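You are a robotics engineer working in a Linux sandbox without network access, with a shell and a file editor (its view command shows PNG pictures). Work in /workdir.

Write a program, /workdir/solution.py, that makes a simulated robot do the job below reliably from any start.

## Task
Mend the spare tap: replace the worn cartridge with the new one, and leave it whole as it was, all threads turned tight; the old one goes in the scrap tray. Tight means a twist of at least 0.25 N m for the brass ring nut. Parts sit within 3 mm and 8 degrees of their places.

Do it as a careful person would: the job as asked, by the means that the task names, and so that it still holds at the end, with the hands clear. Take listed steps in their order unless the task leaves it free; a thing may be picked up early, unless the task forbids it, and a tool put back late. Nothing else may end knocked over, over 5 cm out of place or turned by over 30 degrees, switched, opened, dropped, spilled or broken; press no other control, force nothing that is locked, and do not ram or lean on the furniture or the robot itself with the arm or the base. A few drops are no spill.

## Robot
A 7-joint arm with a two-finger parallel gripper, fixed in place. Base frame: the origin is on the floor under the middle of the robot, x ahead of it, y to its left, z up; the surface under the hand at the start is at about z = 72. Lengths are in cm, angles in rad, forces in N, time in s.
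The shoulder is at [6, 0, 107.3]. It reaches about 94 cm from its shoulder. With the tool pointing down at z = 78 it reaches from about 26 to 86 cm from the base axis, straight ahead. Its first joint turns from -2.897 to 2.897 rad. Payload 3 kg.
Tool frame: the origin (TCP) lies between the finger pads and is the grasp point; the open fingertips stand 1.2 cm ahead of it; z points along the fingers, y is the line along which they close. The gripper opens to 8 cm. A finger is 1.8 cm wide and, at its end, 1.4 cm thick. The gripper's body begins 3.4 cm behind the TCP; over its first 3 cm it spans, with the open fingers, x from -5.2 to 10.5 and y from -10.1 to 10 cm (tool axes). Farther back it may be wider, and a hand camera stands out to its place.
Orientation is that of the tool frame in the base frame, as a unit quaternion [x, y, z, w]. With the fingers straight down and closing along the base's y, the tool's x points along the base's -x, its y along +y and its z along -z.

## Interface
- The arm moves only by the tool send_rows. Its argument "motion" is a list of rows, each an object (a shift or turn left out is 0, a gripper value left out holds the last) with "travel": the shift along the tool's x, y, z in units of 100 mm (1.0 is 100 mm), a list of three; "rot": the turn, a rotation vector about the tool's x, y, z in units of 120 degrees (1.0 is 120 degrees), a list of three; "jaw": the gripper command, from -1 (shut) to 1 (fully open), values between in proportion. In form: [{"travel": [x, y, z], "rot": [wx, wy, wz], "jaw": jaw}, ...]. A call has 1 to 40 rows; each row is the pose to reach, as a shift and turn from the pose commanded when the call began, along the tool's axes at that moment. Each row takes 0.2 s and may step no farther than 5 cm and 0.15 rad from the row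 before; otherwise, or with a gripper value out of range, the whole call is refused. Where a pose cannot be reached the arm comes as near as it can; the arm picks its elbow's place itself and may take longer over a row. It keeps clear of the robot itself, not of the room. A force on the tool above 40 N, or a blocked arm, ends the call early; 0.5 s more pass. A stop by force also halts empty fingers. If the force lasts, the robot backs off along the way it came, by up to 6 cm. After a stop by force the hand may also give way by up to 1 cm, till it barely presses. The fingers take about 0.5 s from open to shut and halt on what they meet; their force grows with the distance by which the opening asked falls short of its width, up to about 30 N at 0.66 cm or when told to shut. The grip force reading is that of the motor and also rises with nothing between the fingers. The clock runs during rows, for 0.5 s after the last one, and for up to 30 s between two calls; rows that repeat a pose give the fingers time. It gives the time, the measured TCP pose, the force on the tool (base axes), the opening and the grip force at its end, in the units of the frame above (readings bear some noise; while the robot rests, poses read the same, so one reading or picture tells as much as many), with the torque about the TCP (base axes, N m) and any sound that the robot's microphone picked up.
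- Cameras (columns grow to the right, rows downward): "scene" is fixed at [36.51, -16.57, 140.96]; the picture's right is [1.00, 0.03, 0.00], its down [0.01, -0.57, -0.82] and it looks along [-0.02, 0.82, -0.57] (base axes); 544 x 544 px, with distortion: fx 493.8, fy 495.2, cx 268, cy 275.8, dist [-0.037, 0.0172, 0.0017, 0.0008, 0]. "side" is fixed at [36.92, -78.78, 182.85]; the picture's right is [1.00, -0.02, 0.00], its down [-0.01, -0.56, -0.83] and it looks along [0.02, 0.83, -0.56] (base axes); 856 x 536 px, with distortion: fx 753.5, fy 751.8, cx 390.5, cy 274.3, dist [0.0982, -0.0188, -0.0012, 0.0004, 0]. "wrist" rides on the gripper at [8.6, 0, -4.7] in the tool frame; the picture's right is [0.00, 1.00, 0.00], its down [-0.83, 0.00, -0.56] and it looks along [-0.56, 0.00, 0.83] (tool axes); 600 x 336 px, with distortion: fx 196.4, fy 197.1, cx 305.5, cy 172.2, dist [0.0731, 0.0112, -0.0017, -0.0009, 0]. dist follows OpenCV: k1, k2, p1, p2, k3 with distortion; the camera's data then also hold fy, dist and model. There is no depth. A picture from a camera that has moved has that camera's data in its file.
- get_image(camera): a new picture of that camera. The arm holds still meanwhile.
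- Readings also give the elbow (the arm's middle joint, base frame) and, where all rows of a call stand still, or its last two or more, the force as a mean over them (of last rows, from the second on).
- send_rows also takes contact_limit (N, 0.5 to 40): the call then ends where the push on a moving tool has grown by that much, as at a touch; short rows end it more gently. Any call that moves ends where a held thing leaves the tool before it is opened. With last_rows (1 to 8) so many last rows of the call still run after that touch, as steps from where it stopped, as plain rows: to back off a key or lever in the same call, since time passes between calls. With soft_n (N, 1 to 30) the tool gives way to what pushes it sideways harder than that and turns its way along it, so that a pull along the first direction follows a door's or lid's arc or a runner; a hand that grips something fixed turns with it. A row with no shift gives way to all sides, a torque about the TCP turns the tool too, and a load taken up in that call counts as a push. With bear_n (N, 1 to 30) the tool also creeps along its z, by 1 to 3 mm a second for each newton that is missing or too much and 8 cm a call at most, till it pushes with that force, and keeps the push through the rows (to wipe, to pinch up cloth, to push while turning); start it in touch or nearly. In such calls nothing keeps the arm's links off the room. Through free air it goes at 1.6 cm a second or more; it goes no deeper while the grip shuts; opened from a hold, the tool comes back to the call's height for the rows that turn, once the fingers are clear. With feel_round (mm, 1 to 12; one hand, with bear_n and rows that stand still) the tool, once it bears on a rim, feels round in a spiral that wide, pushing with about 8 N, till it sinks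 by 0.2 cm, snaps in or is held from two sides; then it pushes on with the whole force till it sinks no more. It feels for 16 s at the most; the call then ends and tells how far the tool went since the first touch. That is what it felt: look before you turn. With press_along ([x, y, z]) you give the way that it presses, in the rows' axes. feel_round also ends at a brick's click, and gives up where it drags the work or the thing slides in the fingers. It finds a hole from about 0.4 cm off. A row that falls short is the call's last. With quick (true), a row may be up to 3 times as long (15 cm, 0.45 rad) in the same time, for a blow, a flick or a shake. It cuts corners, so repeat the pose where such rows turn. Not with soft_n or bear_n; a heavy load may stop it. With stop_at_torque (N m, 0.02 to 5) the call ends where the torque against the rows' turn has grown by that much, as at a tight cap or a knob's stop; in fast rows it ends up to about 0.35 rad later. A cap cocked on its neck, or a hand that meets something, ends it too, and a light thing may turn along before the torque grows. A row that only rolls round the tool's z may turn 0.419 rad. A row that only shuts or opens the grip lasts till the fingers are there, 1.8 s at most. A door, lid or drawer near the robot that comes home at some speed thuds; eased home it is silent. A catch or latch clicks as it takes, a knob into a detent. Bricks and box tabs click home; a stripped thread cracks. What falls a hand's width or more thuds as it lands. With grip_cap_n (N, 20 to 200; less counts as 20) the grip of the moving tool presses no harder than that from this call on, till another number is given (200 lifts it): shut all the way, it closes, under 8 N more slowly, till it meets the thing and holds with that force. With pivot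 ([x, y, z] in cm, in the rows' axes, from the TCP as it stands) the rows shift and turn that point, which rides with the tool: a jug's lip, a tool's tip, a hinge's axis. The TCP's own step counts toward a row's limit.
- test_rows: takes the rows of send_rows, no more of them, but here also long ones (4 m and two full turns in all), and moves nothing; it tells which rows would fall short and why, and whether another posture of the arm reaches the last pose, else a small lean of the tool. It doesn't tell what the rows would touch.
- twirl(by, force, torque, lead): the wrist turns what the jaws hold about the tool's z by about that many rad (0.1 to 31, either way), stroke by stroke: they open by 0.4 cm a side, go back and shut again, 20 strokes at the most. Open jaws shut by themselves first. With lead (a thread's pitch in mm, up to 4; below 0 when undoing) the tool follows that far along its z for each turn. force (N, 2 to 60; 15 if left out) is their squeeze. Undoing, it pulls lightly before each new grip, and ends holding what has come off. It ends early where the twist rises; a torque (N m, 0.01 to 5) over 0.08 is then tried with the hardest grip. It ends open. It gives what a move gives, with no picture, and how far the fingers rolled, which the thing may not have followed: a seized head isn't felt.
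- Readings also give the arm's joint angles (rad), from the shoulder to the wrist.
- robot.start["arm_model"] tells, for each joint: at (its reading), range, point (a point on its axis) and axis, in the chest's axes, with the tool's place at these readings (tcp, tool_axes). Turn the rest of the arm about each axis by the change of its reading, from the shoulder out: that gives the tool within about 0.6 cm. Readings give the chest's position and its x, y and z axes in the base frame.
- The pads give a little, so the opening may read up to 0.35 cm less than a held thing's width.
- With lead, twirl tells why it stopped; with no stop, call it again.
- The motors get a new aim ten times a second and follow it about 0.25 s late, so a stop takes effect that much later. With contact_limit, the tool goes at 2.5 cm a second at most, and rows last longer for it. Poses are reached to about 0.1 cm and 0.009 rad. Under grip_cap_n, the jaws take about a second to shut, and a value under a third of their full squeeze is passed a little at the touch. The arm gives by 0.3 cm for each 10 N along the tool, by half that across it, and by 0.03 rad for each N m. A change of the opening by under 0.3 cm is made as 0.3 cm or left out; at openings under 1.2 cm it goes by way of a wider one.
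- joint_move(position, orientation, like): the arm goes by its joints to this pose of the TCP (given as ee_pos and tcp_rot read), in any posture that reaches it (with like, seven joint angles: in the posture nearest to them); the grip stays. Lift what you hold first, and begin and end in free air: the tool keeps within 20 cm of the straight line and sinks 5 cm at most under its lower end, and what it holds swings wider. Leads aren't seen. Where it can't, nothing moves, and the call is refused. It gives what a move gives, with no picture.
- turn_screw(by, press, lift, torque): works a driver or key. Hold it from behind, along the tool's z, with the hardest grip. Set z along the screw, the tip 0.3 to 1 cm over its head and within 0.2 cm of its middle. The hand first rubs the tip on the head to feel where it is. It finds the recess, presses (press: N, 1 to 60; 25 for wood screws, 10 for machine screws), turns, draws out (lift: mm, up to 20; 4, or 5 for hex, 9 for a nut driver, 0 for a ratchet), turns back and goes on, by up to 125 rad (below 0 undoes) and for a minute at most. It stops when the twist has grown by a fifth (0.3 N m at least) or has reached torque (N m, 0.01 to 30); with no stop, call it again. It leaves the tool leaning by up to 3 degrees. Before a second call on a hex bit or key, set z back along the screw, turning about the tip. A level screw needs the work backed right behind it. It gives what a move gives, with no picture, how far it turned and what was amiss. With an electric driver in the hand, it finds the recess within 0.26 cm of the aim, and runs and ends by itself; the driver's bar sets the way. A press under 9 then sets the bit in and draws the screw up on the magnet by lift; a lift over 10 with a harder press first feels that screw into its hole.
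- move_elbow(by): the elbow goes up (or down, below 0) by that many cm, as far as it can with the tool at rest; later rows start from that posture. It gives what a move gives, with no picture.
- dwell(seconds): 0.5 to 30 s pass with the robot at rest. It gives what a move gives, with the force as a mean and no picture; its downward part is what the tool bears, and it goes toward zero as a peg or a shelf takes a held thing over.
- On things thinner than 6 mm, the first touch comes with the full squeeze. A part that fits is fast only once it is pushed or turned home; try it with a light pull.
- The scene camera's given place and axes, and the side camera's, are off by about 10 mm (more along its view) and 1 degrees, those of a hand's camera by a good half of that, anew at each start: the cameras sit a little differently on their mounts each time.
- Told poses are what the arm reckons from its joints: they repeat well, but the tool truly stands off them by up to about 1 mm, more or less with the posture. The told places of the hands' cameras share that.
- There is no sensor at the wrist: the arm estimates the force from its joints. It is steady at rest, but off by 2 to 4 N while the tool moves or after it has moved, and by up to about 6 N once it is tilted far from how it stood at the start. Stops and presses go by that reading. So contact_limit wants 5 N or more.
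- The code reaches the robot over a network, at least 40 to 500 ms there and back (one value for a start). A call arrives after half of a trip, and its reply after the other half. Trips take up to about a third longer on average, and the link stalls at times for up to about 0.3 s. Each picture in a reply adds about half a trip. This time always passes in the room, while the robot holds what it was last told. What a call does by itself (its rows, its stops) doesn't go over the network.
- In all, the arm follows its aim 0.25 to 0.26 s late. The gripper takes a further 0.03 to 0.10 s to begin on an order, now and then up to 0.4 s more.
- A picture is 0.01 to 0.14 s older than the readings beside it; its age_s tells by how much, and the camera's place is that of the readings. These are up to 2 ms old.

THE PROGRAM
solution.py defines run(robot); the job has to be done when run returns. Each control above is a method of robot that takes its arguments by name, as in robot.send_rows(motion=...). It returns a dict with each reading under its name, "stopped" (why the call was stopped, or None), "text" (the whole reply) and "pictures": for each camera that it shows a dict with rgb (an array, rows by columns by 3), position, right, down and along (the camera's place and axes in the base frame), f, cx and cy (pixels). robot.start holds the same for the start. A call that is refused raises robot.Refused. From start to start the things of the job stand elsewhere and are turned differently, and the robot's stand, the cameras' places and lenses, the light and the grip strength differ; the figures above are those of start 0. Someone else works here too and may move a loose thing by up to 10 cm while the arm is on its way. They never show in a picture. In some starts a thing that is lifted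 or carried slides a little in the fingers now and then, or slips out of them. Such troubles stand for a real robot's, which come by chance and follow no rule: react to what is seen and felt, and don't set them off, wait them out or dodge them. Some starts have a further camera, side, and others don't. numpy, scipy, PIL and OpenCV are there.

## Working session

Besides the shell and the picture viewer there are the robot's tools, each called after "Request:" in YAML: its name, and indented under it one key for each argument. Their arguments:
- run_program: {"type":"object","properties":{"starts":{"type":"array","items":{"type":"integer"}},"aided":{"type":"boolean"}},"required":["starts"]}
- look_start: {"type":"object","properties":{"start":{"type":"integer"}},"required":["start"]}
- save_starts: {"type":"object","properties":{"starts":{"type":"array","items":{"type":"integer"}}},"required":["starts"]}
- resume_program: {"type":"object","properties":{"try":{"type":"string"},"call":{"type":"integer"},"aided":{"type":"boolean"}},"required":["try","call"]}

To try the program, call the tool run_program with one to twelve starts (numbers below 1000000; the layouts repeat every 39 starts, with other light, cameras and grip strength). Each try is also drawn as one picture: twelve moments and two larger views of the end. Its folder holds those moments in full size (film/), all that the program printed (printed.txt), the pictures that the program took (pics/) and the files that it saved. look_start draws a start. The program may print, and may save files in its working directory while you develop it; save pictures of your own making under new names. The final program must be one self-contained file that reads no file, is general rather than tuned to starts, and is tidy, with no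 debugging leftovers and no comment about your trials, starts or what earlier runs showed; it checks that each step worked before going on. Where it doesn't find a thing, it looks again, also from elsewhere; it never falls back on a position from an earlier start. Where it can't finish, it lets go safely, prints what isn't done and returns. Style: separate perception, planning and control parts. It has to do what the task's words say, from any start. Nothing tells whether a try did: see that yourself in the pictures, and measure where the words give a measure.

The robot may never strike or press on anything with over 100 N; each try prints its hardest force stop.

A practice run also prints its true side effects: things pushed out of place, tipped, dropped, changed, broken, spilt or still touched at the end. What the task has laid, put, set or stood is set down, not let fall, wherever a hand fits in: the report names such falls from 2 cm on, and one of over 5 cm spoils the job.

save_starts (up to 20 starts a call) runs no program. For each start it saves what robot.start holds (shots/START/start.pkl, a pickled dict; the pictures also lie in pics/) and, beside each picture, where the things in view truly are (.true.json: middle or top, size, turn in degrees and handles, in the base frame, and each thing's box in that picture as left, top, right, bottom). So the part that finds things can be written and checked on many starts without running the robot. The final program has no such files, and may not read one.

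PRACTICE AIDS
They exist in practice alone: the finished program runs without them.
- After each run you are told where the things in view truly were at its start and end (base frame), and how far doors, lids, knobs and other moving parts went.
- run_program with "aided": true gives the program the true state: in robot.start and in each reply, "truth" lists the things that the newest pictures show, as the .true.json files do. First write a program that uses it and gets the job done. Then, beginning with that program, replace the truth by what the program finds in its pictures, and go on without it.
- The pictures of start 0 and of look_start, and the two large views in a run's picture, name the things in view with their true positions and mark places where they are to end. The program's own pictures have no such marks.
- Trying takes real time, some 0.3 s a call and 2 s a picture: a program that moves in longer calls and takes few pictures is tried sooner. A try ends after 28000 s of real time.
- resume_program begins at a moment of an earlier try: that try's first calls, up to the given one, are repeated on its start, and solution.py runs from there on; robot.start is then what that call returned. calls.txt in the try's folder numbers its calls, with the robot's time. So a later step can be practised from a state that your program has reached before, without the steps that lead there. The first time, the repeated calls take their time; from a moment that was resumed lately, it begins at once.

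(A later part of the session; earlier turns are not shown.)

View /workdir/v/m.png

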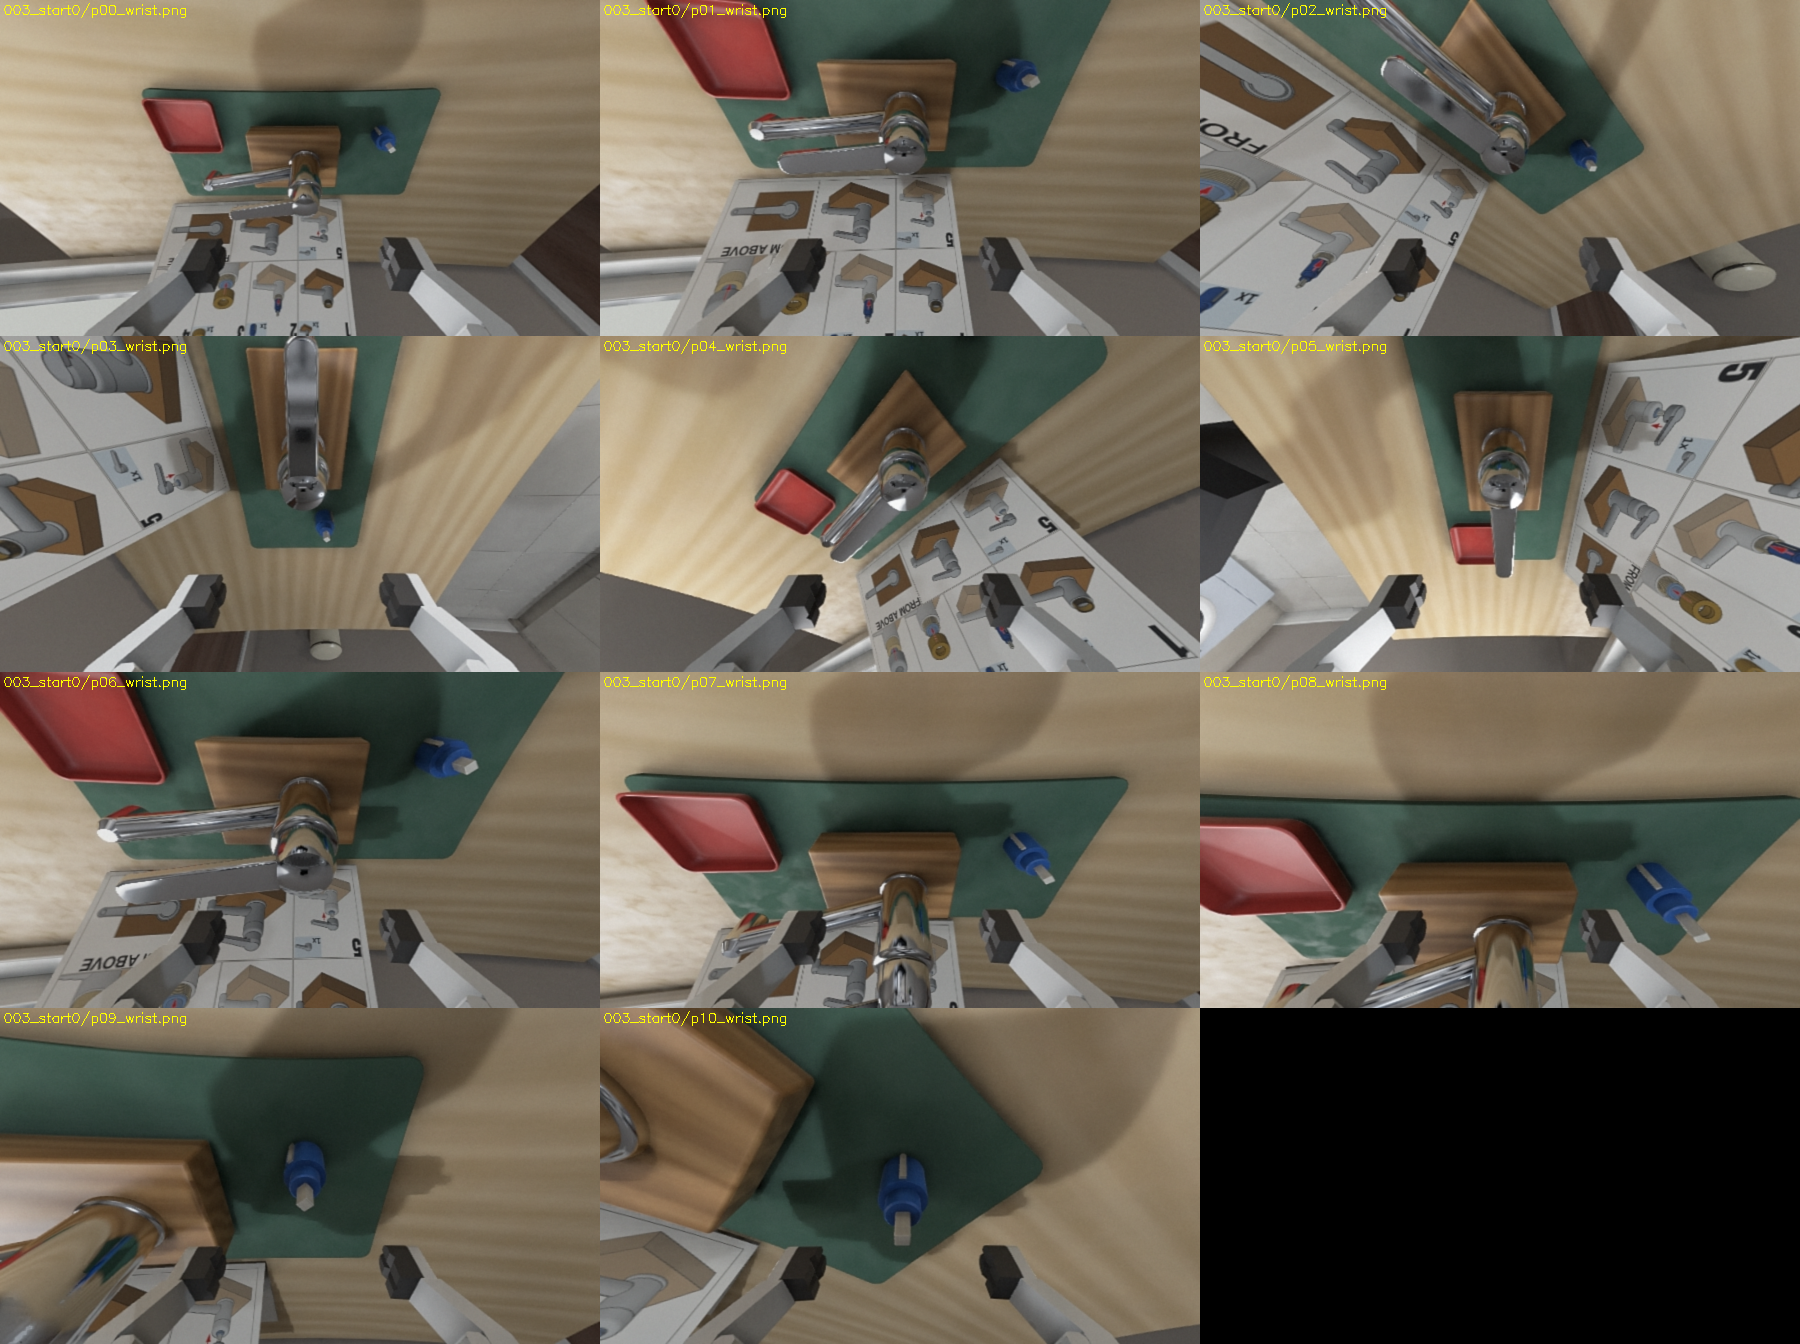

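```bash
cd /workdir; cat > dev/a1.py <<'EOF'
import numpy as np, cv2, pickle
from scipy.spatial.transform import Rotation as Rot
np.set_printoptions(precision=2, suppress=True, linewidth=160)
Z=np.array([0,0,1.])
def unit(az): a=np.radians(az); return np.array([np.cos(a),np.sin(a),0])
def down(az):
    x=unit(az); return np.column_stack([x,np.cross(-Z,x),-Z])
class Lost(Exception): pass
class Arm:
    def __init__(s,robot):
        s.robot=robot; s.truth={}; s.n=0; s.held=None; s.take(robot.start,'start')
    def see(s,rep,tag):
        t=rep.get('truth') or []
        if isinstance(t,dict): t=t['things']
        for th in t:
            o=s.truth.get(th['name']); c=th.get('centre',th.get('top'))
            if o and th['name']!=s.held:
                d=np.array(c)-o.get('centre',o.get('top'))
                if np.linalg.norm(d)>0.35: print('   !! MOVED',th['name'],d,'yaw',o['yaw'],th['yaw'],'tilt',th.get('tilt'),'during',tag,'tcp',s.p)
            s.truth[th['name']]=th
    def take(s,rep,tag=''):
        s.last=rep; s.p=np.array(rep['ee_pos'],float); s.R=Rot.from_quat(rep['tcp_rot']).as_matrix()
        az=np.degrees(np.arctan2(s.R[1,0],s.R[0,0])); mid=275-np.degrees(rep['joint angles'][6])
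        s.az=az+360*round((mid-az)/360); s.w=rep['gripper_width']; s.F=np.array(rep['ft_force'])
        s.see(rep,tag)
        extra=[t for t in rep['text'].split('\n')[7:] if not t.startswith(('joint','elbow','chest','stopped','mean'))] if tag!='start' else ''
        h=''
        if s.held:
            t=s.truth[s.held]; h='held %s yaw %.0f tilt %d'%((np.array(t['centre'])-s.p)@s.R,(t['yaw']-s.az)%360,t['tilt'])
        print('%-9s t%.0f p%s az %.1f q7 %.2f el %.0f F%s w %.2f g %.0f'%(tag,rep['time_s'],s.p,s.az,rep['joint angles'][6],rep['elbow'][2],s.F,s.w,rep['grasp_force']),h,(rep.get('stopped') or '')[:110],extra or '')
        if 'left' in (rep.get('stopped') or ''): print(rep['text'])
        return rep
    def go(s,*way,w=None,step=4.5,hold=0,tag='go',**kw):
        poses=[]; p,az=s.p,s.az
        for q,b in way:
            q=np.array(q,float); b=az if b is None else b
            n=max(1,int(np.ceil(max(np.linalg.norm(q-p)/step,abs(b-az)/7.5))))
            poses+=[(p+(q-p)*k/n,az+(b-az)*k/n) for k in range(1,n+1)]; p,az=q,b
        poses+=poses[-1:]*hold
        p0,R0=s.p,s.R
        for i in range(0,len(poses),40):
            rows=[{'travel':(R0.T@(p-p0)/10).tolist(),'rot':(Rot.from_matrix(R0.T@down(a)).as_rotvec()/np.radians(120)).tolist()} for p,a in poses[i:i+40]]
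            if w is not None: rows[0]['jaw']=w/4-1
            rep=s.take(s.robot.send_rows(motion=rows,**kw),tag)
            if rep['stopped']: break
            p0,R0=poses[i:i+40][-1][0],down(poses[i:i+40][-1][1])
        if s.held and s.w<0.3: raise Lost()
        return rep
    def jaw(s,w): return s.take(s.robot.send_rows(motion=[{'jaw':w/4-1}]*3),'jaw')
    def call(s,name,**kw): return s.take(getattr(s.robot,name)(**kw),name)
    def pic(s,name,cam='wrist'):
        rep=s.robot.get_image(camera=cam); s.see(rep,'pic'); pc=rep['pictures'][cam]
        ok,png=cv2.imencode('.png',pc['rgb'][...,::-1]); f='p%02d_%s'%(s.n,name); s.n+=1
        open(f+'.png','wb').write(png.tobytes())
        pickle.dump({'pic':{k:v for k,v in pc.items() if k!='rgb'},'ee':s.p,'R':s.R,'w':s.w,'truth':dict(s.truth)},open(f+'.pkl','wb'))
NAMES={'lever':'chrome lever','dome':'chrome dome','nut':'brass ring nut','old':'worn cartridge','new':'new cartridge'}
GRIP={'lever':1.75,'dome':1.7,'nut':1.7,'old':6.35,'new':6.35}
SEAT={'lever':86.85,'dome':84.25,'nut':84.3,'old':82.2,'new':82.2}
def foot(a,k):
    t=a.truth[NAMES[k]]; c=np.array(t['centre']); c[2]=t['foot_top_z'][0]
    if k=='lever': c=c-4.05*unit(t['yaw'])
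    if k in('new','old'): c=c-0.1*unit(t['yaw']-90)
    return c
def run(robot):
    a=Arm(robot)
    try: job(a)
    except Lost:
        print('LOST',a.held,a.truth[NAMES[[k for k in NAMES if NAMES[k]==a.held][0]]]); a.held=None
        a.call('dwell',seconds=3); a.jaw(8); a.go((np.r_[a.p[:2],104],None)); a.pic('lost'); a.pic('lost','scene'); print(a.truth)
def job(a):
    U,V=unit(-45),unit(45)
    c=foot(a,'dome')*[1,1,0]
    P=lambda u,v,z:c+u*U+v*V+z*Z
    a.go((P(2,-8,105),225)); a.pic('survey')
    a.go((P(0,-8,95),225)); a.pic('survey')
    a.go((P(0,-2,101),225),(P(-3,0,101),315)); a.pic('survey')
    a.go((P(0,0,100),225)); a.pic('survey')
    a.go((P(0,0,100),135)); a.pic('survey')
    def retap():
        for k in('spare tap',):
            if k in a.truth: 
                t=a.truth[k]; return t
    t0=dict(retap() or {}); print(t0)
    def axis():
        t=retap()
        if t and not t0: t0.update(t)
        return c+((np.array(t['centre'])-t0['centre'])*[1,1,0] if t else 0)
    park={'lever':(2,-21),'dome':(-10,-20),'nut':(-20,-20)}
    def off(k,az):
        a.go((axis()+98*Z,az),w=8); a.go((axis()+(SEAT[k]+GRIP[k]+4)*Z,az)); a.pic(k+'_on_tap')
        a.go((axis()+(SEAT[k]+GRIP[k])*Z,az),step=1,hold=1,w=4 if k=='old' else 8)
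        a.held=NAMES[k]
        if k=='nut':
            for i in range(4):
                r=a.call('twirl',by=-31,force=30,lead=-2)
                if a.w<5 and 'come off' in (r['stopped'] or r['text']): break
        a.jaw(0); a.pic(k+'_gripped')
        a.go((a.p+0.9*Z,None),step=0.3,tag='pull')
        a.go((np.r_[a.p[:2],94.5],None),step=2); a.pic(k+'_lifted')
    def put(k,xy,z,az):
        a.go((np.r_[xy[:2],94.5],az),(np.r_[xy[:2],z+GRIP[k]+1.5],az),tag='carry'); a.pic(k+'_carried')
        a.go((np.r_[xy[:2],z+GRIP[k]-1.5],az),step=0.4,contact_limit=6,tag='set')
        a.jaw(4 if k=='old' else 8); a.held=None
        a.go((a.p+6*Z,None)); a.pic(k+'_parked'); a.go((np.r_[a.p[:2],96],None))
    def pick(k,az):
        for i in range(3):
            f=foot(a,k); a.go((np.r_[f[:2],96],az),w=8); a.pic(k+'_far')
            f=foot(a,k); a.go((f+(GRIP[k]+6)*Z,az)); a.pic(k+'_near')
            if np.linalg.norm(f-foot(a,k))>1: a.go((np.r_[a.p[:2],96],None)); continue
            if k=='lever': az=135+a.truth[NAMES[k]]['yaw']+45
            a.go((f+(GRIP[k]+2.5)*Z,az),step=2); a.pic(k+'_close')
            if np.linalg.norm(f-foot(a,k))>1: a.go((np.r_[a.p[:2],96],None)); continue
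            a.go((f+GRIP[k]*Z,az),step=1,hold=1); a.pic(k+'_around')
            if np.linalg.norm(f-foot(a,k))>1: a.go((np.r_[a.p[:2],96],None)); continue
            break
        a.held=NAMES[k]; a.jaw(0); a.pic(k+'_picked')
        a.go((a.p+2*Z,None),(np.r_[a.p[:2],96],None),tag='lift'); a.pic(k+'_up')
    def over(k,az,z):
        a.go((axis()+96*Z,az),tag='carry'); a.pic(k+'_over')
        off=(foot(a,k)-a.p)*[1,1,0]; off*=np.linalg.norm(off)>0.15
        a.go((axis()-off+(z+1.5)*Z,az),step=1); a.go((axis()-off+z*Z,az),step=0.5); a.pic(k+'_above')
        return axis()-off
    def leave(k):
        a.jaw(8); a.held=None; a.go((np.r_[a.p[:2],93.5],None)); a.pic(k+'_fitted'); print(a.truth[NAMES[k]]); a.go((np.r_[a.p[:2],96],None))
    off('lever',135); put('lever',P(*park['lever'],0),72,135)
    off('dome',225); put('dome',P(*park['dome'],0),72,225)
    off('nut',225); put('nut',P(*park['nut'],0),72,225); a.call('move_elbow',by=30)
    off('old',225); put('old',np.array(a.truth['scrap tray']['top']),73.4,225)
    rib=a.truth[NAMES['new']]['yaw']-90
    opts=[(rib+90*k-135)%360+135 for k in range(4)]; az=min(opts,key=lambda z:abs(z-190)); fit=(az-rib+225-130)%360+130
    print('rib',rib,'az',az,'fit',fit)
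    pick('new',az); t=over('new',fit,92.3)
    a.go((t+88*Z,None),step=0.3,contact_limit=6,tag='insert')
    if a.p[2]>89:
        a.go((a.p+0.3*Z,None)); a.take(a.robot.send_rows(motion=[{}]*3,bear_n=8,feel_round=4),'feel')
    leave('new')
    pick('nut',225); t=over('nut',225,91.3); a.go((t+85.8*Z,None),step=0.4,contact_limit=6,tag='nut'); a.pic('nut_set')
    a.jaw(6); a.go((t+86.3*Z,None))
    for i in range(4):
        r=a.call('twirl',by=12,force=20,lead=2,torque=0.35); print(a.truth[NAMES['nut']])
        if r['stopped']: break
        a.go((axis()+86.0*Z,None))
    leave('nut'); a.call('move_elbow',by=30)
    for k,az,z in[('dome',225,91.3),('lever',135,91.5)]:
        pick(k,az); t=over(k,az,z); a.go((t+(SEAT[k]+GRIP[k]-0.3)*Z,None),step=0.4,contact_limit=6,tag=k); a.pic(k+'_set')
        for i in range(3): a.go((a.p-0.25*Z,None),step=0.13,hold=2,tag='push'); print(a.truth[NAMES[k]]['foot_top_z'])
        leave(k)
    a.go((P(0,-8,105),225)); a.pic('end'); print(a.truth)
EOF
cp dev/a1.py solution.py
```

```text
(no output)
```

Request:
run_program:
  starts: [1,2]
  aided: true

```text
start 1: the program crashed; ended at 167 s after 70 calls; force stops 0; side effects: tap worn is still touched; picture: runs/014_start1/film.png
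truly, at the start (base frame, cm): new cartridge middle [41.3, 69.7, 76.5], turned 123.0 degrees; chrome dome middle [51.3, 64.0, 85.5], turned -45.0 degrees; chrome lever middle [54.1, 61.1, 89.0], turned -45.0 degrees; scrap tray top [62.2, 44.5, 73.4], turned -45.0 degrees
truly, at the end (base frame, cm): new cartridge middle [41.3, 69.7, 76.5], turned 123.0 degrees; brass ring nut middle [23.1, 63.9, 73.0], turned 135.0 degrees; chrome dome middle [30.1, 57.0, 73.3], turned -46.0 degrees; chrome lever middle [40.8, 44.8, 74.2], turned -45.0 degrees; worn cartridge middle [51.2, 63.9, 91.6], turned -45.0 degrees; scrap tray top [62.2, 44.5, 73.4], turned -45.0 degrees; spare tap middle [55.0, 60.3, 79.3], turned -45.0 degrees; green work board middle [52.7, 62.6, 72.5], turned -45.0 degrees; scrap tray middle [62.2, 44.5, 74.1], turned -45.0 degrees; tap leaflet middle [67.0, 87.7, 85.3], turned -47.0 degrees
 64.01 92.48]
go        t161 p[51.29 64.01 92.48] az 224.7 q7 0.22 el 118 F[-1.1  0.   0.9] w 8.01 g 0   
   !! MOVED scrap tray [ 0.   0.  -0.7] yaw -45.0 -45.0 tilt None during pic tcp [51.29 64.01 92.48]
   !! MOVED scrap tray [0.  0.  0.7] yaw -45.0 -45.0 tilt 0 during pic tcp [51.29 64.01 92.48]
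   !! MOVED scrap tray [ 0.   0.  -0.7] yaw -45.0 -45.0 tilt None during go tcp [51.25 63.95 88.55]
   !! MOVED scrap tray [0.  0.  0.7] yaw -45.0 -45.0 tilt 0 during go tcp [51.25 63.95 88.55]
go        t163 p[51.25 63.95 88.55] az 225.3 q7 0.21 el 117 F[-1.3  0.5  2. ] w 4.00 g 0   
   !! MOVED scrap tray [ 0.   0.  -0.7] yaw -45.0 -45.0 tilt None during jaw tcp [51.24 63.95 88.54]
   !! MOVED scrap tray [0.  0.  0.7] yaw -45.0 -45.0 tilt 0 during jaw tcp [51.24 63.95 88.54]
jaw       t164 p[51.24 63.95 88.54] az 225.3 q7 0.21 el 117 F[-1.4  0.5  2. ] w 0.83 g 38 held [0.06 0.01 2.84] yaw 90 tilt 0  ['grasp_force: 37.9']
   !! MOVED scrap tray [ 0.   0.  -0.7] yaw -45.0 -45.0 tilt None during pic tcp [51.24 63.95 88.54]
   !! MOVED scrap tray [0.  0.  0.7] yaw -45.0 -45.0 tilt 0 during pic tcp [51.24 63.95 88.54]
   !! MOVED scrap tray [ 0.   0.  -0.7] yaw -45.0 -45.0 tilt None during pull tcp [51.32 63.93 89.45]
   !! MOVED scrap tray [0.  0.  0.7] yaw -45.0 -45.0 tilt 0 during pull tcp [51.32 63.93 89.45]
pull      t166 p[51.32 63.93 89.45] az 225.3 q7 0.21 el 117 F[-1.   0.7 -2.5] w 0.83 g 38 held [0.09 0.05 2.85] yaw 90 tilt 1  
   !! MOVED scrap tray [ 0.   0.  -0.7] yaw -45.0 -45.0 tilt None during go tcp [51.31 63.95 94.53]
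   !! MOVED scrap tray [0.  0.  0.7] yaw -45.0 -45.0 tilt 0 during go tcp [51.31 63.95 94.53]
go        t167 p[51.31 63.95 94.53] az 225.3 q7 0.21 el 119 F[ 0.5  0.3 -1.1] w 0.83 g 38 held [ 0.05 -0.04  2.83] yaw 90 tilt 1  
   !! MOVED scrap tray [ 0.   0.  -0.7] yaw -45.0 -45.0 tilt None during pic tcp [51.31 63.95 94.53]
   !! MOVED scrap tray [0.  0.  0.7] yaw -45.0 -45.0 tilt 0 during pic tcp [51.31 63.95 94.53]
Traceback (most recent call last):
  File "solution.py", line 66, in run
    try: job(a)
         ~~~^^^
  File "solution.py", line 128, in job
    off('old',225); put('old',np.array(a.truth['scrap tray']['top']),73.4,225)
                                       ~~~~~~~~~~~~~~~~~~~~~^^^^^^^
KeyError: 'top'

start 2: the program crashed; ended at 196 s after 70 calls; force stops 0; side effects: tap worn is still touched; picture: runs/014_start2/film.png
truly, at the start (base frame, cm): new cartridge middle [41.0, 66.1, 76.5], turned -88.0 degrees; chrome dome middle [51.3, 56.9, 85.5], turned -45.0 degrees; chrome lever middle [54.1, 54.0, 89.0], turned -45.0 degrees; scrap tray top [62.2, 37.5, 73.4], turned -45.0 degrees
truly, at the end (base frame, cm): new cartridge middle [41.0, 66.1, 76.5], turned -87.0 degrees; brass ring nut middle [23.0, 56.8, 73.0], turned 134.0 degrees; chrome dome middle [30.1, 49.8, 73.3], turned -50.0 degrees; chrome lever middle [40.6, 37.8, 74.2], turned -45.0 degrees; worn cartridge middle [51.2, 56.8, 91.6], turned -45.0 degrees; scrap tray top [62.2, 37.5, 73.4], turned -45.0 degrees; spare tap middle [54.9, 53.2, 79.3], turned -45.0 degrees; green work board middle [52.7, 55.5, 72.5], turned -45.0 degrees; scrap tray middle [62.2, 37.5, 74.1], turned -45.0 degrees; tap leaflet middle [73.2, 74.6, 85.3], turned -40.0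 degrees
.92 92.59]
go        t187 p[51.21 56.92 92.59] az 224.5 q7 0.22 el 126 F[ 0.  -1.1 -0.7] w 8.00 g 0   
   !! MOVED scrap tray [ 0.   0.  -0.7] yaw -45.0 -45.0 tilt None during pic tcp [51.21 56.92 92.59]
   !! MOVED scrap tray [0.  0.  0.7] yaw -45.0 -45.0 tilt 0 during pic tcp [51.21 56.92 92.59]
   !! MOVED scrap tray [ 0.   0.  -0.7] yaw -45.0 -45.0 tilt None during go tcp [51.15 56.88 88.52]
   !! MOVED scrap tray [0.  0.  0.7] yaw -45.0 -45.0 tilt 0 during go tcp [51.15 56.88 88.52]
go        t189 p[51.15 56.88 88.52] az 225.0 q7 0.22 el 124 F[ 0.4  0.  -0.8] w 4.00 g 0   
   !! MOVED scrap tray [ 0.   0.  -0.7] yaw -45.0 -45.0 tilt None during jaw tcp [51.16 56.87 88.53]
   !! MOVED scrap tray [0.  0.  0.7] yaw -45.0 -45.0 tilt 0 during jaw tcp [51.16 56.87 88.53]
jaw       t191 p[51.16 56.87 88.53] az 225.0 q7 0.22 el 124 F[ 0.5  0.  -0.8] w 0.83 g 38 held [-0.06 -0.    2.83] yaw 90 tilt 0  ['grasp_force: 38.5']
   !! MOVED scrap tray [ 0.   0.  -0.7] yaw -45.0 -45.0 tilt None during pic tcp [51.16 56.87 88.53]
   !! MOVED scrap tray [0.  0.  0.7] yaw -45.0 -45.0 tilt 0 during pic tcp [51.16 56.87 88.53]
   !! MOVED scrap tray [ 0.   0.  -0.7] yaw -45.0 -45.0 tilt None during pull tcp [51.22 56.82 89.43]
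   !! MOVED scrap tray [0.  0.  0.7] yaw -45.0 -45.0 tilt 0 during pull tcp [51.22 56.82 89.43]
pull      t193 p[51.22 56.82 89.43] az 225.0 q7 0.22 el 125 F[ 0.3  0.3 -1.7] w 0.83 g 39 held [ 0.04 -0.01  2.83] yaw 90 tilt 1  
   !! MOVED scrap tray [ 0.   0.  -0.7] yaw -45.0 -45.0 tilt None during go tcp [51.23 56.83 94.44]
   !! MOVED scrap tray [0.  0.  0.7] yaw -45.0 -45.0 tilt 0 during go tcp [51.23 56.83 94.44]
go        t195 p[51.23 56.83 94.44] az 225.0 q7 0.21 el 126 F[ 0.3  0.2 -0.9] w 0.83 g 39 held [0.04 0.   2.84] yaw 90 tilt 0  
   !! MOVED scrap tray [ 0.   0.  -0.7] yaw -45.0 -45.0 tilt None during pic tcp [51.23 56.83 94.44]
   !! MOVED scrap tray [0.  0.  0.7] yaw -45.0 -45.0 tilt 0 during pic tcp [51.23 56.83 94.44]
Traceback (most recent call last):
  File "solution.py", line 66, in run
    try: job(a)
         ~~~^^^
  File "solution.py", line 128, in job
    off('old',225); put('old',np.array(a.truth['scrap tray']['top']),73.4,225)
                                       ~~~~~~~~~~~~~~~~~~~~~^^^^^^^
KeyError: 'top'
```

```bash
cd /workdir; grep -v "MOVED scrap" runs/014_start1/printed.txt | cut -c1-330 | head -90
python3 - <<'EOF'
s=open('/workdir/dev/a1.py').read()
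s=s.replace("        for th in t:\n","        for th in t:\n            if 'top' in th: th=dict(th,name='floor')\n")
s=s.replace("a.truth['scrap tray']['top']","a.truth['floor']['top']")
s=s.replace("('joint','elbow','chest','stopped','mean')","('joint','elbow','chest','stopped','mean','grasp_f')")
open('/workdir/dev/a1.py','w').write(s)
EOF
cp dev/a1.py solution.py
```

```text
start     t0 p[ 32.3   40.45 112.65] az 180.0 q7 0.99 el 140 F[0. 0. 0.] w 8.01 g 0   
go        t2 p[ 47.08  56.89 104.98] az 225.2 q7 0.16 el 131 F[-0.3 -0.4 -0.2] w 8.01 g 0   
go        t3 p[45.63 58.36 95.03] az 224.9 q7 0.21 el 129 F[-0.4  0.4  1.3] w 8.01 g 0   
go        t7 p[ 49.17  66.1  101.06] az 314.8 q7 -1.30 el 117 F[-1.  -0.4  0. ] w 8.01 g 0   
go        t10 p[51.32 64.02 99.99] az 224.9 q7 0.19 el 119 F[-0.1  0.3  0.8] w 8.01 g 0   
go        t13 p[51.25 64.07 99.96] az 134.9 q7 1.71 el 119 F[ 0.5 -0.4 -0.1] w 8.01 g 0   
{'name': 'spare tap', 'centre': [55.0, 60.3, 79.3], 'size': [23.5, 12.0, 12.6], 'yaw': -45.0, 'tilt': 0, 'foot_top_z': [73.0, 85.6]}
go        t14 p[51.34 63.98 98.02] az 135.1 q7 1.70 el 119 F[-0.2  0.3  0.1] w 8.01 g 0   
go        t15 p[51.38 63.94 92.51] az 135.1 q7 1.68 el 119 F[-0.6  1.3  2.1] w 8.01 g 0   
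go        t17 p[51.25 64.02 88.63] az 135.1 q7 1.68 el 117 F[-0.7 -0.2  1.3] w 8.01 g 0   
jaw       t19 p[51.25 64.01 88.64] az 135.1 q7 1.68 el 117 F[-0.8 -0.3  1.4] w 4.37 g 38 held [-4.07 -0.05 -0.36] yaw 180 tilt 0  ['grasp_force: 38.2']
pull      t20 p[51.25 64.02 89.52] az 135.1 q7 1.68 el 117 F[ 0.   1.  -1.9] w 4.37 g 38 held [-4.15  0.02 -0.38] yaw 180 tilt 0  ['heard: pop']
go        t21 p[51.21 64.05 94.53] az 135.1 q7 1.68 el 119 F[ 0.3  0.8 -1.6] w 4.37 g 38 held [-4.13 -0.05 -0.37] yaw 180 tilt 0  
carry     t24 p[37.98 47.78 75.19] az 135.1 q7 1.64 el 128 F[ 1.1 -0.3  0.1] w 4.37 g 38 held [-4.1   0.03 -0.42] yaw 180 tilt 1  
set       t26 p[37.91 47.72 73.76] az 135.1 q7 1.64 el 127 F[-0.4 -1.3  3.9] w 4.37 g 38 held [-4.11 -0.03 -0.43] yaw 180 tilt 0 stopped in row 6: the force on the tool changed by as much as was asked; the commanded pose now lies on the ro 
jaw       t27 p[37.91 47.72 73.76] az 135.1 q7 1.64 el 127 F[-0.3 -0.5  2.4] w 7.98 g 0 held [-4.11 -0.03 -0.43] yaw 180 tilt 0  ['grasp_force: 0.2']
go        t28 p[37.86 47.72 79.78] az 135.1 q7 1.65 el 130 F[-0.3  1.5 -0.5] w 7.98 g 0   
go        t30 p[37.79 47.68 95.98] az 135.1 q7 1.73 el 137 F[-0.4  0.5  0.8] w 7.98 g 0   
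go        t33 p[51.41 64.05 98.01] az 225.0 q7 0.18 el 119 F[-0.9 -0.2 -0.9] w 7.98 g 0   
go        t34 p[51.32 63.95 89.99] az 224.8 q7 0.19 el 118 F[-0.7  0.  -0.4] w 7.98 g 0   
go        t36 p[51.24 64.01 85.94] az 225.3 q7 0.19 el 116 F[-0.3  1.3  1.2] w 7.98 g 0   
jaw       t37 p[51.22 64.04 85.94] az 225.3 q7 0.19 el 116 F[-0.1  1.3  1.3] w 5.43 g 38 held [-0.03 -0.08  0.44] yaw 90 tilt 0  ['grasp_force: 37.9']
pull      t39 p[51.25 64.07 86.8 ] az 225.3 q7 0.18 el 116 F[-0.1  1.4 -1.2] w 5.43 g 38 held [ 0.02 -0.09  0.4 ] yaw 90 tilt 0  ['heard: pop']
go        t40 p[51.27 64.03 94.45] az 225.3 q7 0.19 el 119 F[-0.5  0.1 -0.1] w 5.43 g 38 held [-0.   -0.04  0.45] yaw 90 tilt 1  
carry     t43 p[30.06 57.11 75.3 ] az 225.2 q7 0.43 el 125 F[ 0.   1.  -0.3] w 5.43 g 38 held [-0.02 -0.04  0.4 ] yaw 90 tilt 0  
set       t45 p[30.12 57.07 73.72] az 224.7 q7 0.44 el 124 F[0.5 0.7 0.9] w 5.43 g 38 held [ 0.06 -0.03  0.42] yaw 89 tilt 0 stopped in row 6: the force on the tool changed by as much as was asked; the commanded pose now lies on the ro 
jaw       t46 p[30.12 57.07 73.72] az 224.7 q7 0.44 el 124 F[0.5 1.  0.4] w 8.01 g 0 held [ 0.06 -0.03  0.42] yaw 89 tilt 0  ['grasp_force: 0.1']
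go        t47 p[30.06 56.99 79.73] az 224.7 q7 0.43 el 128 F[-0.5  0.4 -0.8] w 8.01 g 0   
go        t48 p[30.1  56.99 96.04] az 224.7 q7 0.42 el 135 F[ 1.7 -0.4  1.4] w 8.01 g 0   
go        t50 p[51.26 64.07 97.94] az 224.9 q7 0.18 el 119 F[-0.5  0.2  0.8] w 8.01 g 0   
go        t51 p[51.33 63.98 90.  ] az 225.3 q7 0.18 el 117 F[1.  0.1 0.6] w 8.01 g 0   
go        t53 p[51.24 64.01 85.97] az 224.8 q7 0.19 el 116 F[1.7 0.1 1.2] w 8.01 g 0   
twirl     t122 p[51.25 64.03 86.55] az 435.5 q7 -3.29 el 115 F[-0.4  0.1  1.4] w 7.33 g 0 held [-0.05 -0.04  0.75] yaw 90 tilt 0  ['grasp_force: 0.1', 'fingers rolled: -16.232', 'strokes: 6']
twirl     t140 p[51.22 64.05 87.17] az 435.2 q7 -3.29 el 115 F[ 0.3  0.9 -1.6] w 4.84 g 30 held [ 0.04 -0.03  0.77] yaw 270 tilt 0 it has come off its thread and is still held ['fingers rolled: -3.142', 'strokes: 2']
jaw       t141 p[51.22 64.05 87.14] az 435.2 q7 -3.29 el 115 F[ 0.5  1.1 -1.7] w 4.84 g 37 held [ 0.04 -0.03  0.84] yaw 270 tilt 0  ['grasp_force: 37.2']
pull      t142 p[51.22 64.03 88.03] az 435.3 q7 -3.29 el 115 F[ 0.7  0.4 -2.3] w 4.84 g 38 held [-0.04 -0.02  0.83] yaw 270 tilt 0  
go        t144 p[51.28 64.03 94.49] az 435.2 q7 -3.32 el 117 F[ 0.2 -0.1 -0.4] w 4.84 g 38 held [-0.02  0.03  0.79] yaw 270 tilt 1  
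carry     t151 p[23.07 64.02 75.23] az 225.5 q7 0.63 el 123 F[0.7 0.  1.1] w 4.84 g 37 held [-0.   -0.04  0.83] yaw 269 tilt 1  
set       t153 p[23.08 63.97 73.73] az 225.0 q7 0.64 el 122 F[-0.4 -0.7  1.7] w 4.84 g 38 held [ 0.03 -0.06  0.73] yaw 270 tilt 0 stopped in row 6: the force on the tool changed by as much as was asked; the commanded pose now lies on the ro 
jaw       t155 p[22.99 63.92 73.74] az 225.0 q7 0.64 el 122 F[0.  0.2 0.4] w 8.01 g 0 held [-0.06 -0.09  0.74] yaw 270 tilt 0  ['grasp_force: 0.1']
go        t156 p[23.   63.91 79.77] az 225.0 q7 0.63 el 125 F[ 0.4 -0.4  0. ] w 8.01 g 0   
go        t157 p[22.99 63.91 95.97] az 225.0 q7 0.60 el 132 F[ 0.2  0.1 -0.1] w 8.01 g 0   
move_elbow t158 p[22.99 63.91 95.96] az 225.0 q7 0.60 el 132 F[0.  0.6 0.8] w 8.01 g 0   ['out of reach, approached as far as the arm can: row 1']
go        t160 p[51.33 63.96 98.04] az 224.8 q7 0.21 el 120 F[-0.5 -0.6  0.6] w 8.01 g 0   
go        t161 p[51.29 64.01 92.48] az 224.7 q7 0.22 el 118 F[-1.1  0.   0.9] w 8.01 g 0   
go        t163 p[51.25 63.95 88.55] az 225.3 q7 0.21 el 117 F[-1.3  0.5  2. ] w 4.00 g 0   
jaw       t164 p[51.24 63.95 88.54] az 225.3 q7 0.21 el 117 F[-1.4  0.5  2. ] w 0.83 g 38 held [0.06 0.01 2.84] yaw 90 tilt 0  ['grasp_force: 37.9']
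pull      t166 p[51.32 63.93 89.45] az 225.3 q7 0.21 el 117 F[-1.   0.7 -2.5] w 0.83 g 38 held [0.09 0.05 2.85] yaw 90 tilt 1  
go        t167 p[51.31 63.95 94.53] az 225.3 q7 0.21 el 119 F[ 0.5  0.3 -1.1] w 0.83 g 38 held [ 0.05 -0.04  2.83] yaw 90 tilt 1  
Traceback (most recent call last):
  File "solution.py", line 66, in run
    try: job(a)
         ~~~^^^
  File "solution.py", line 128, in job
    off('old',225); put('old',np.array(a.truth['scrap tray']['top']),73.4,225)
                                       ~~~~~~~~~~~~~~~~~~~~~^^^^^^^
KeyError: 'top'
```

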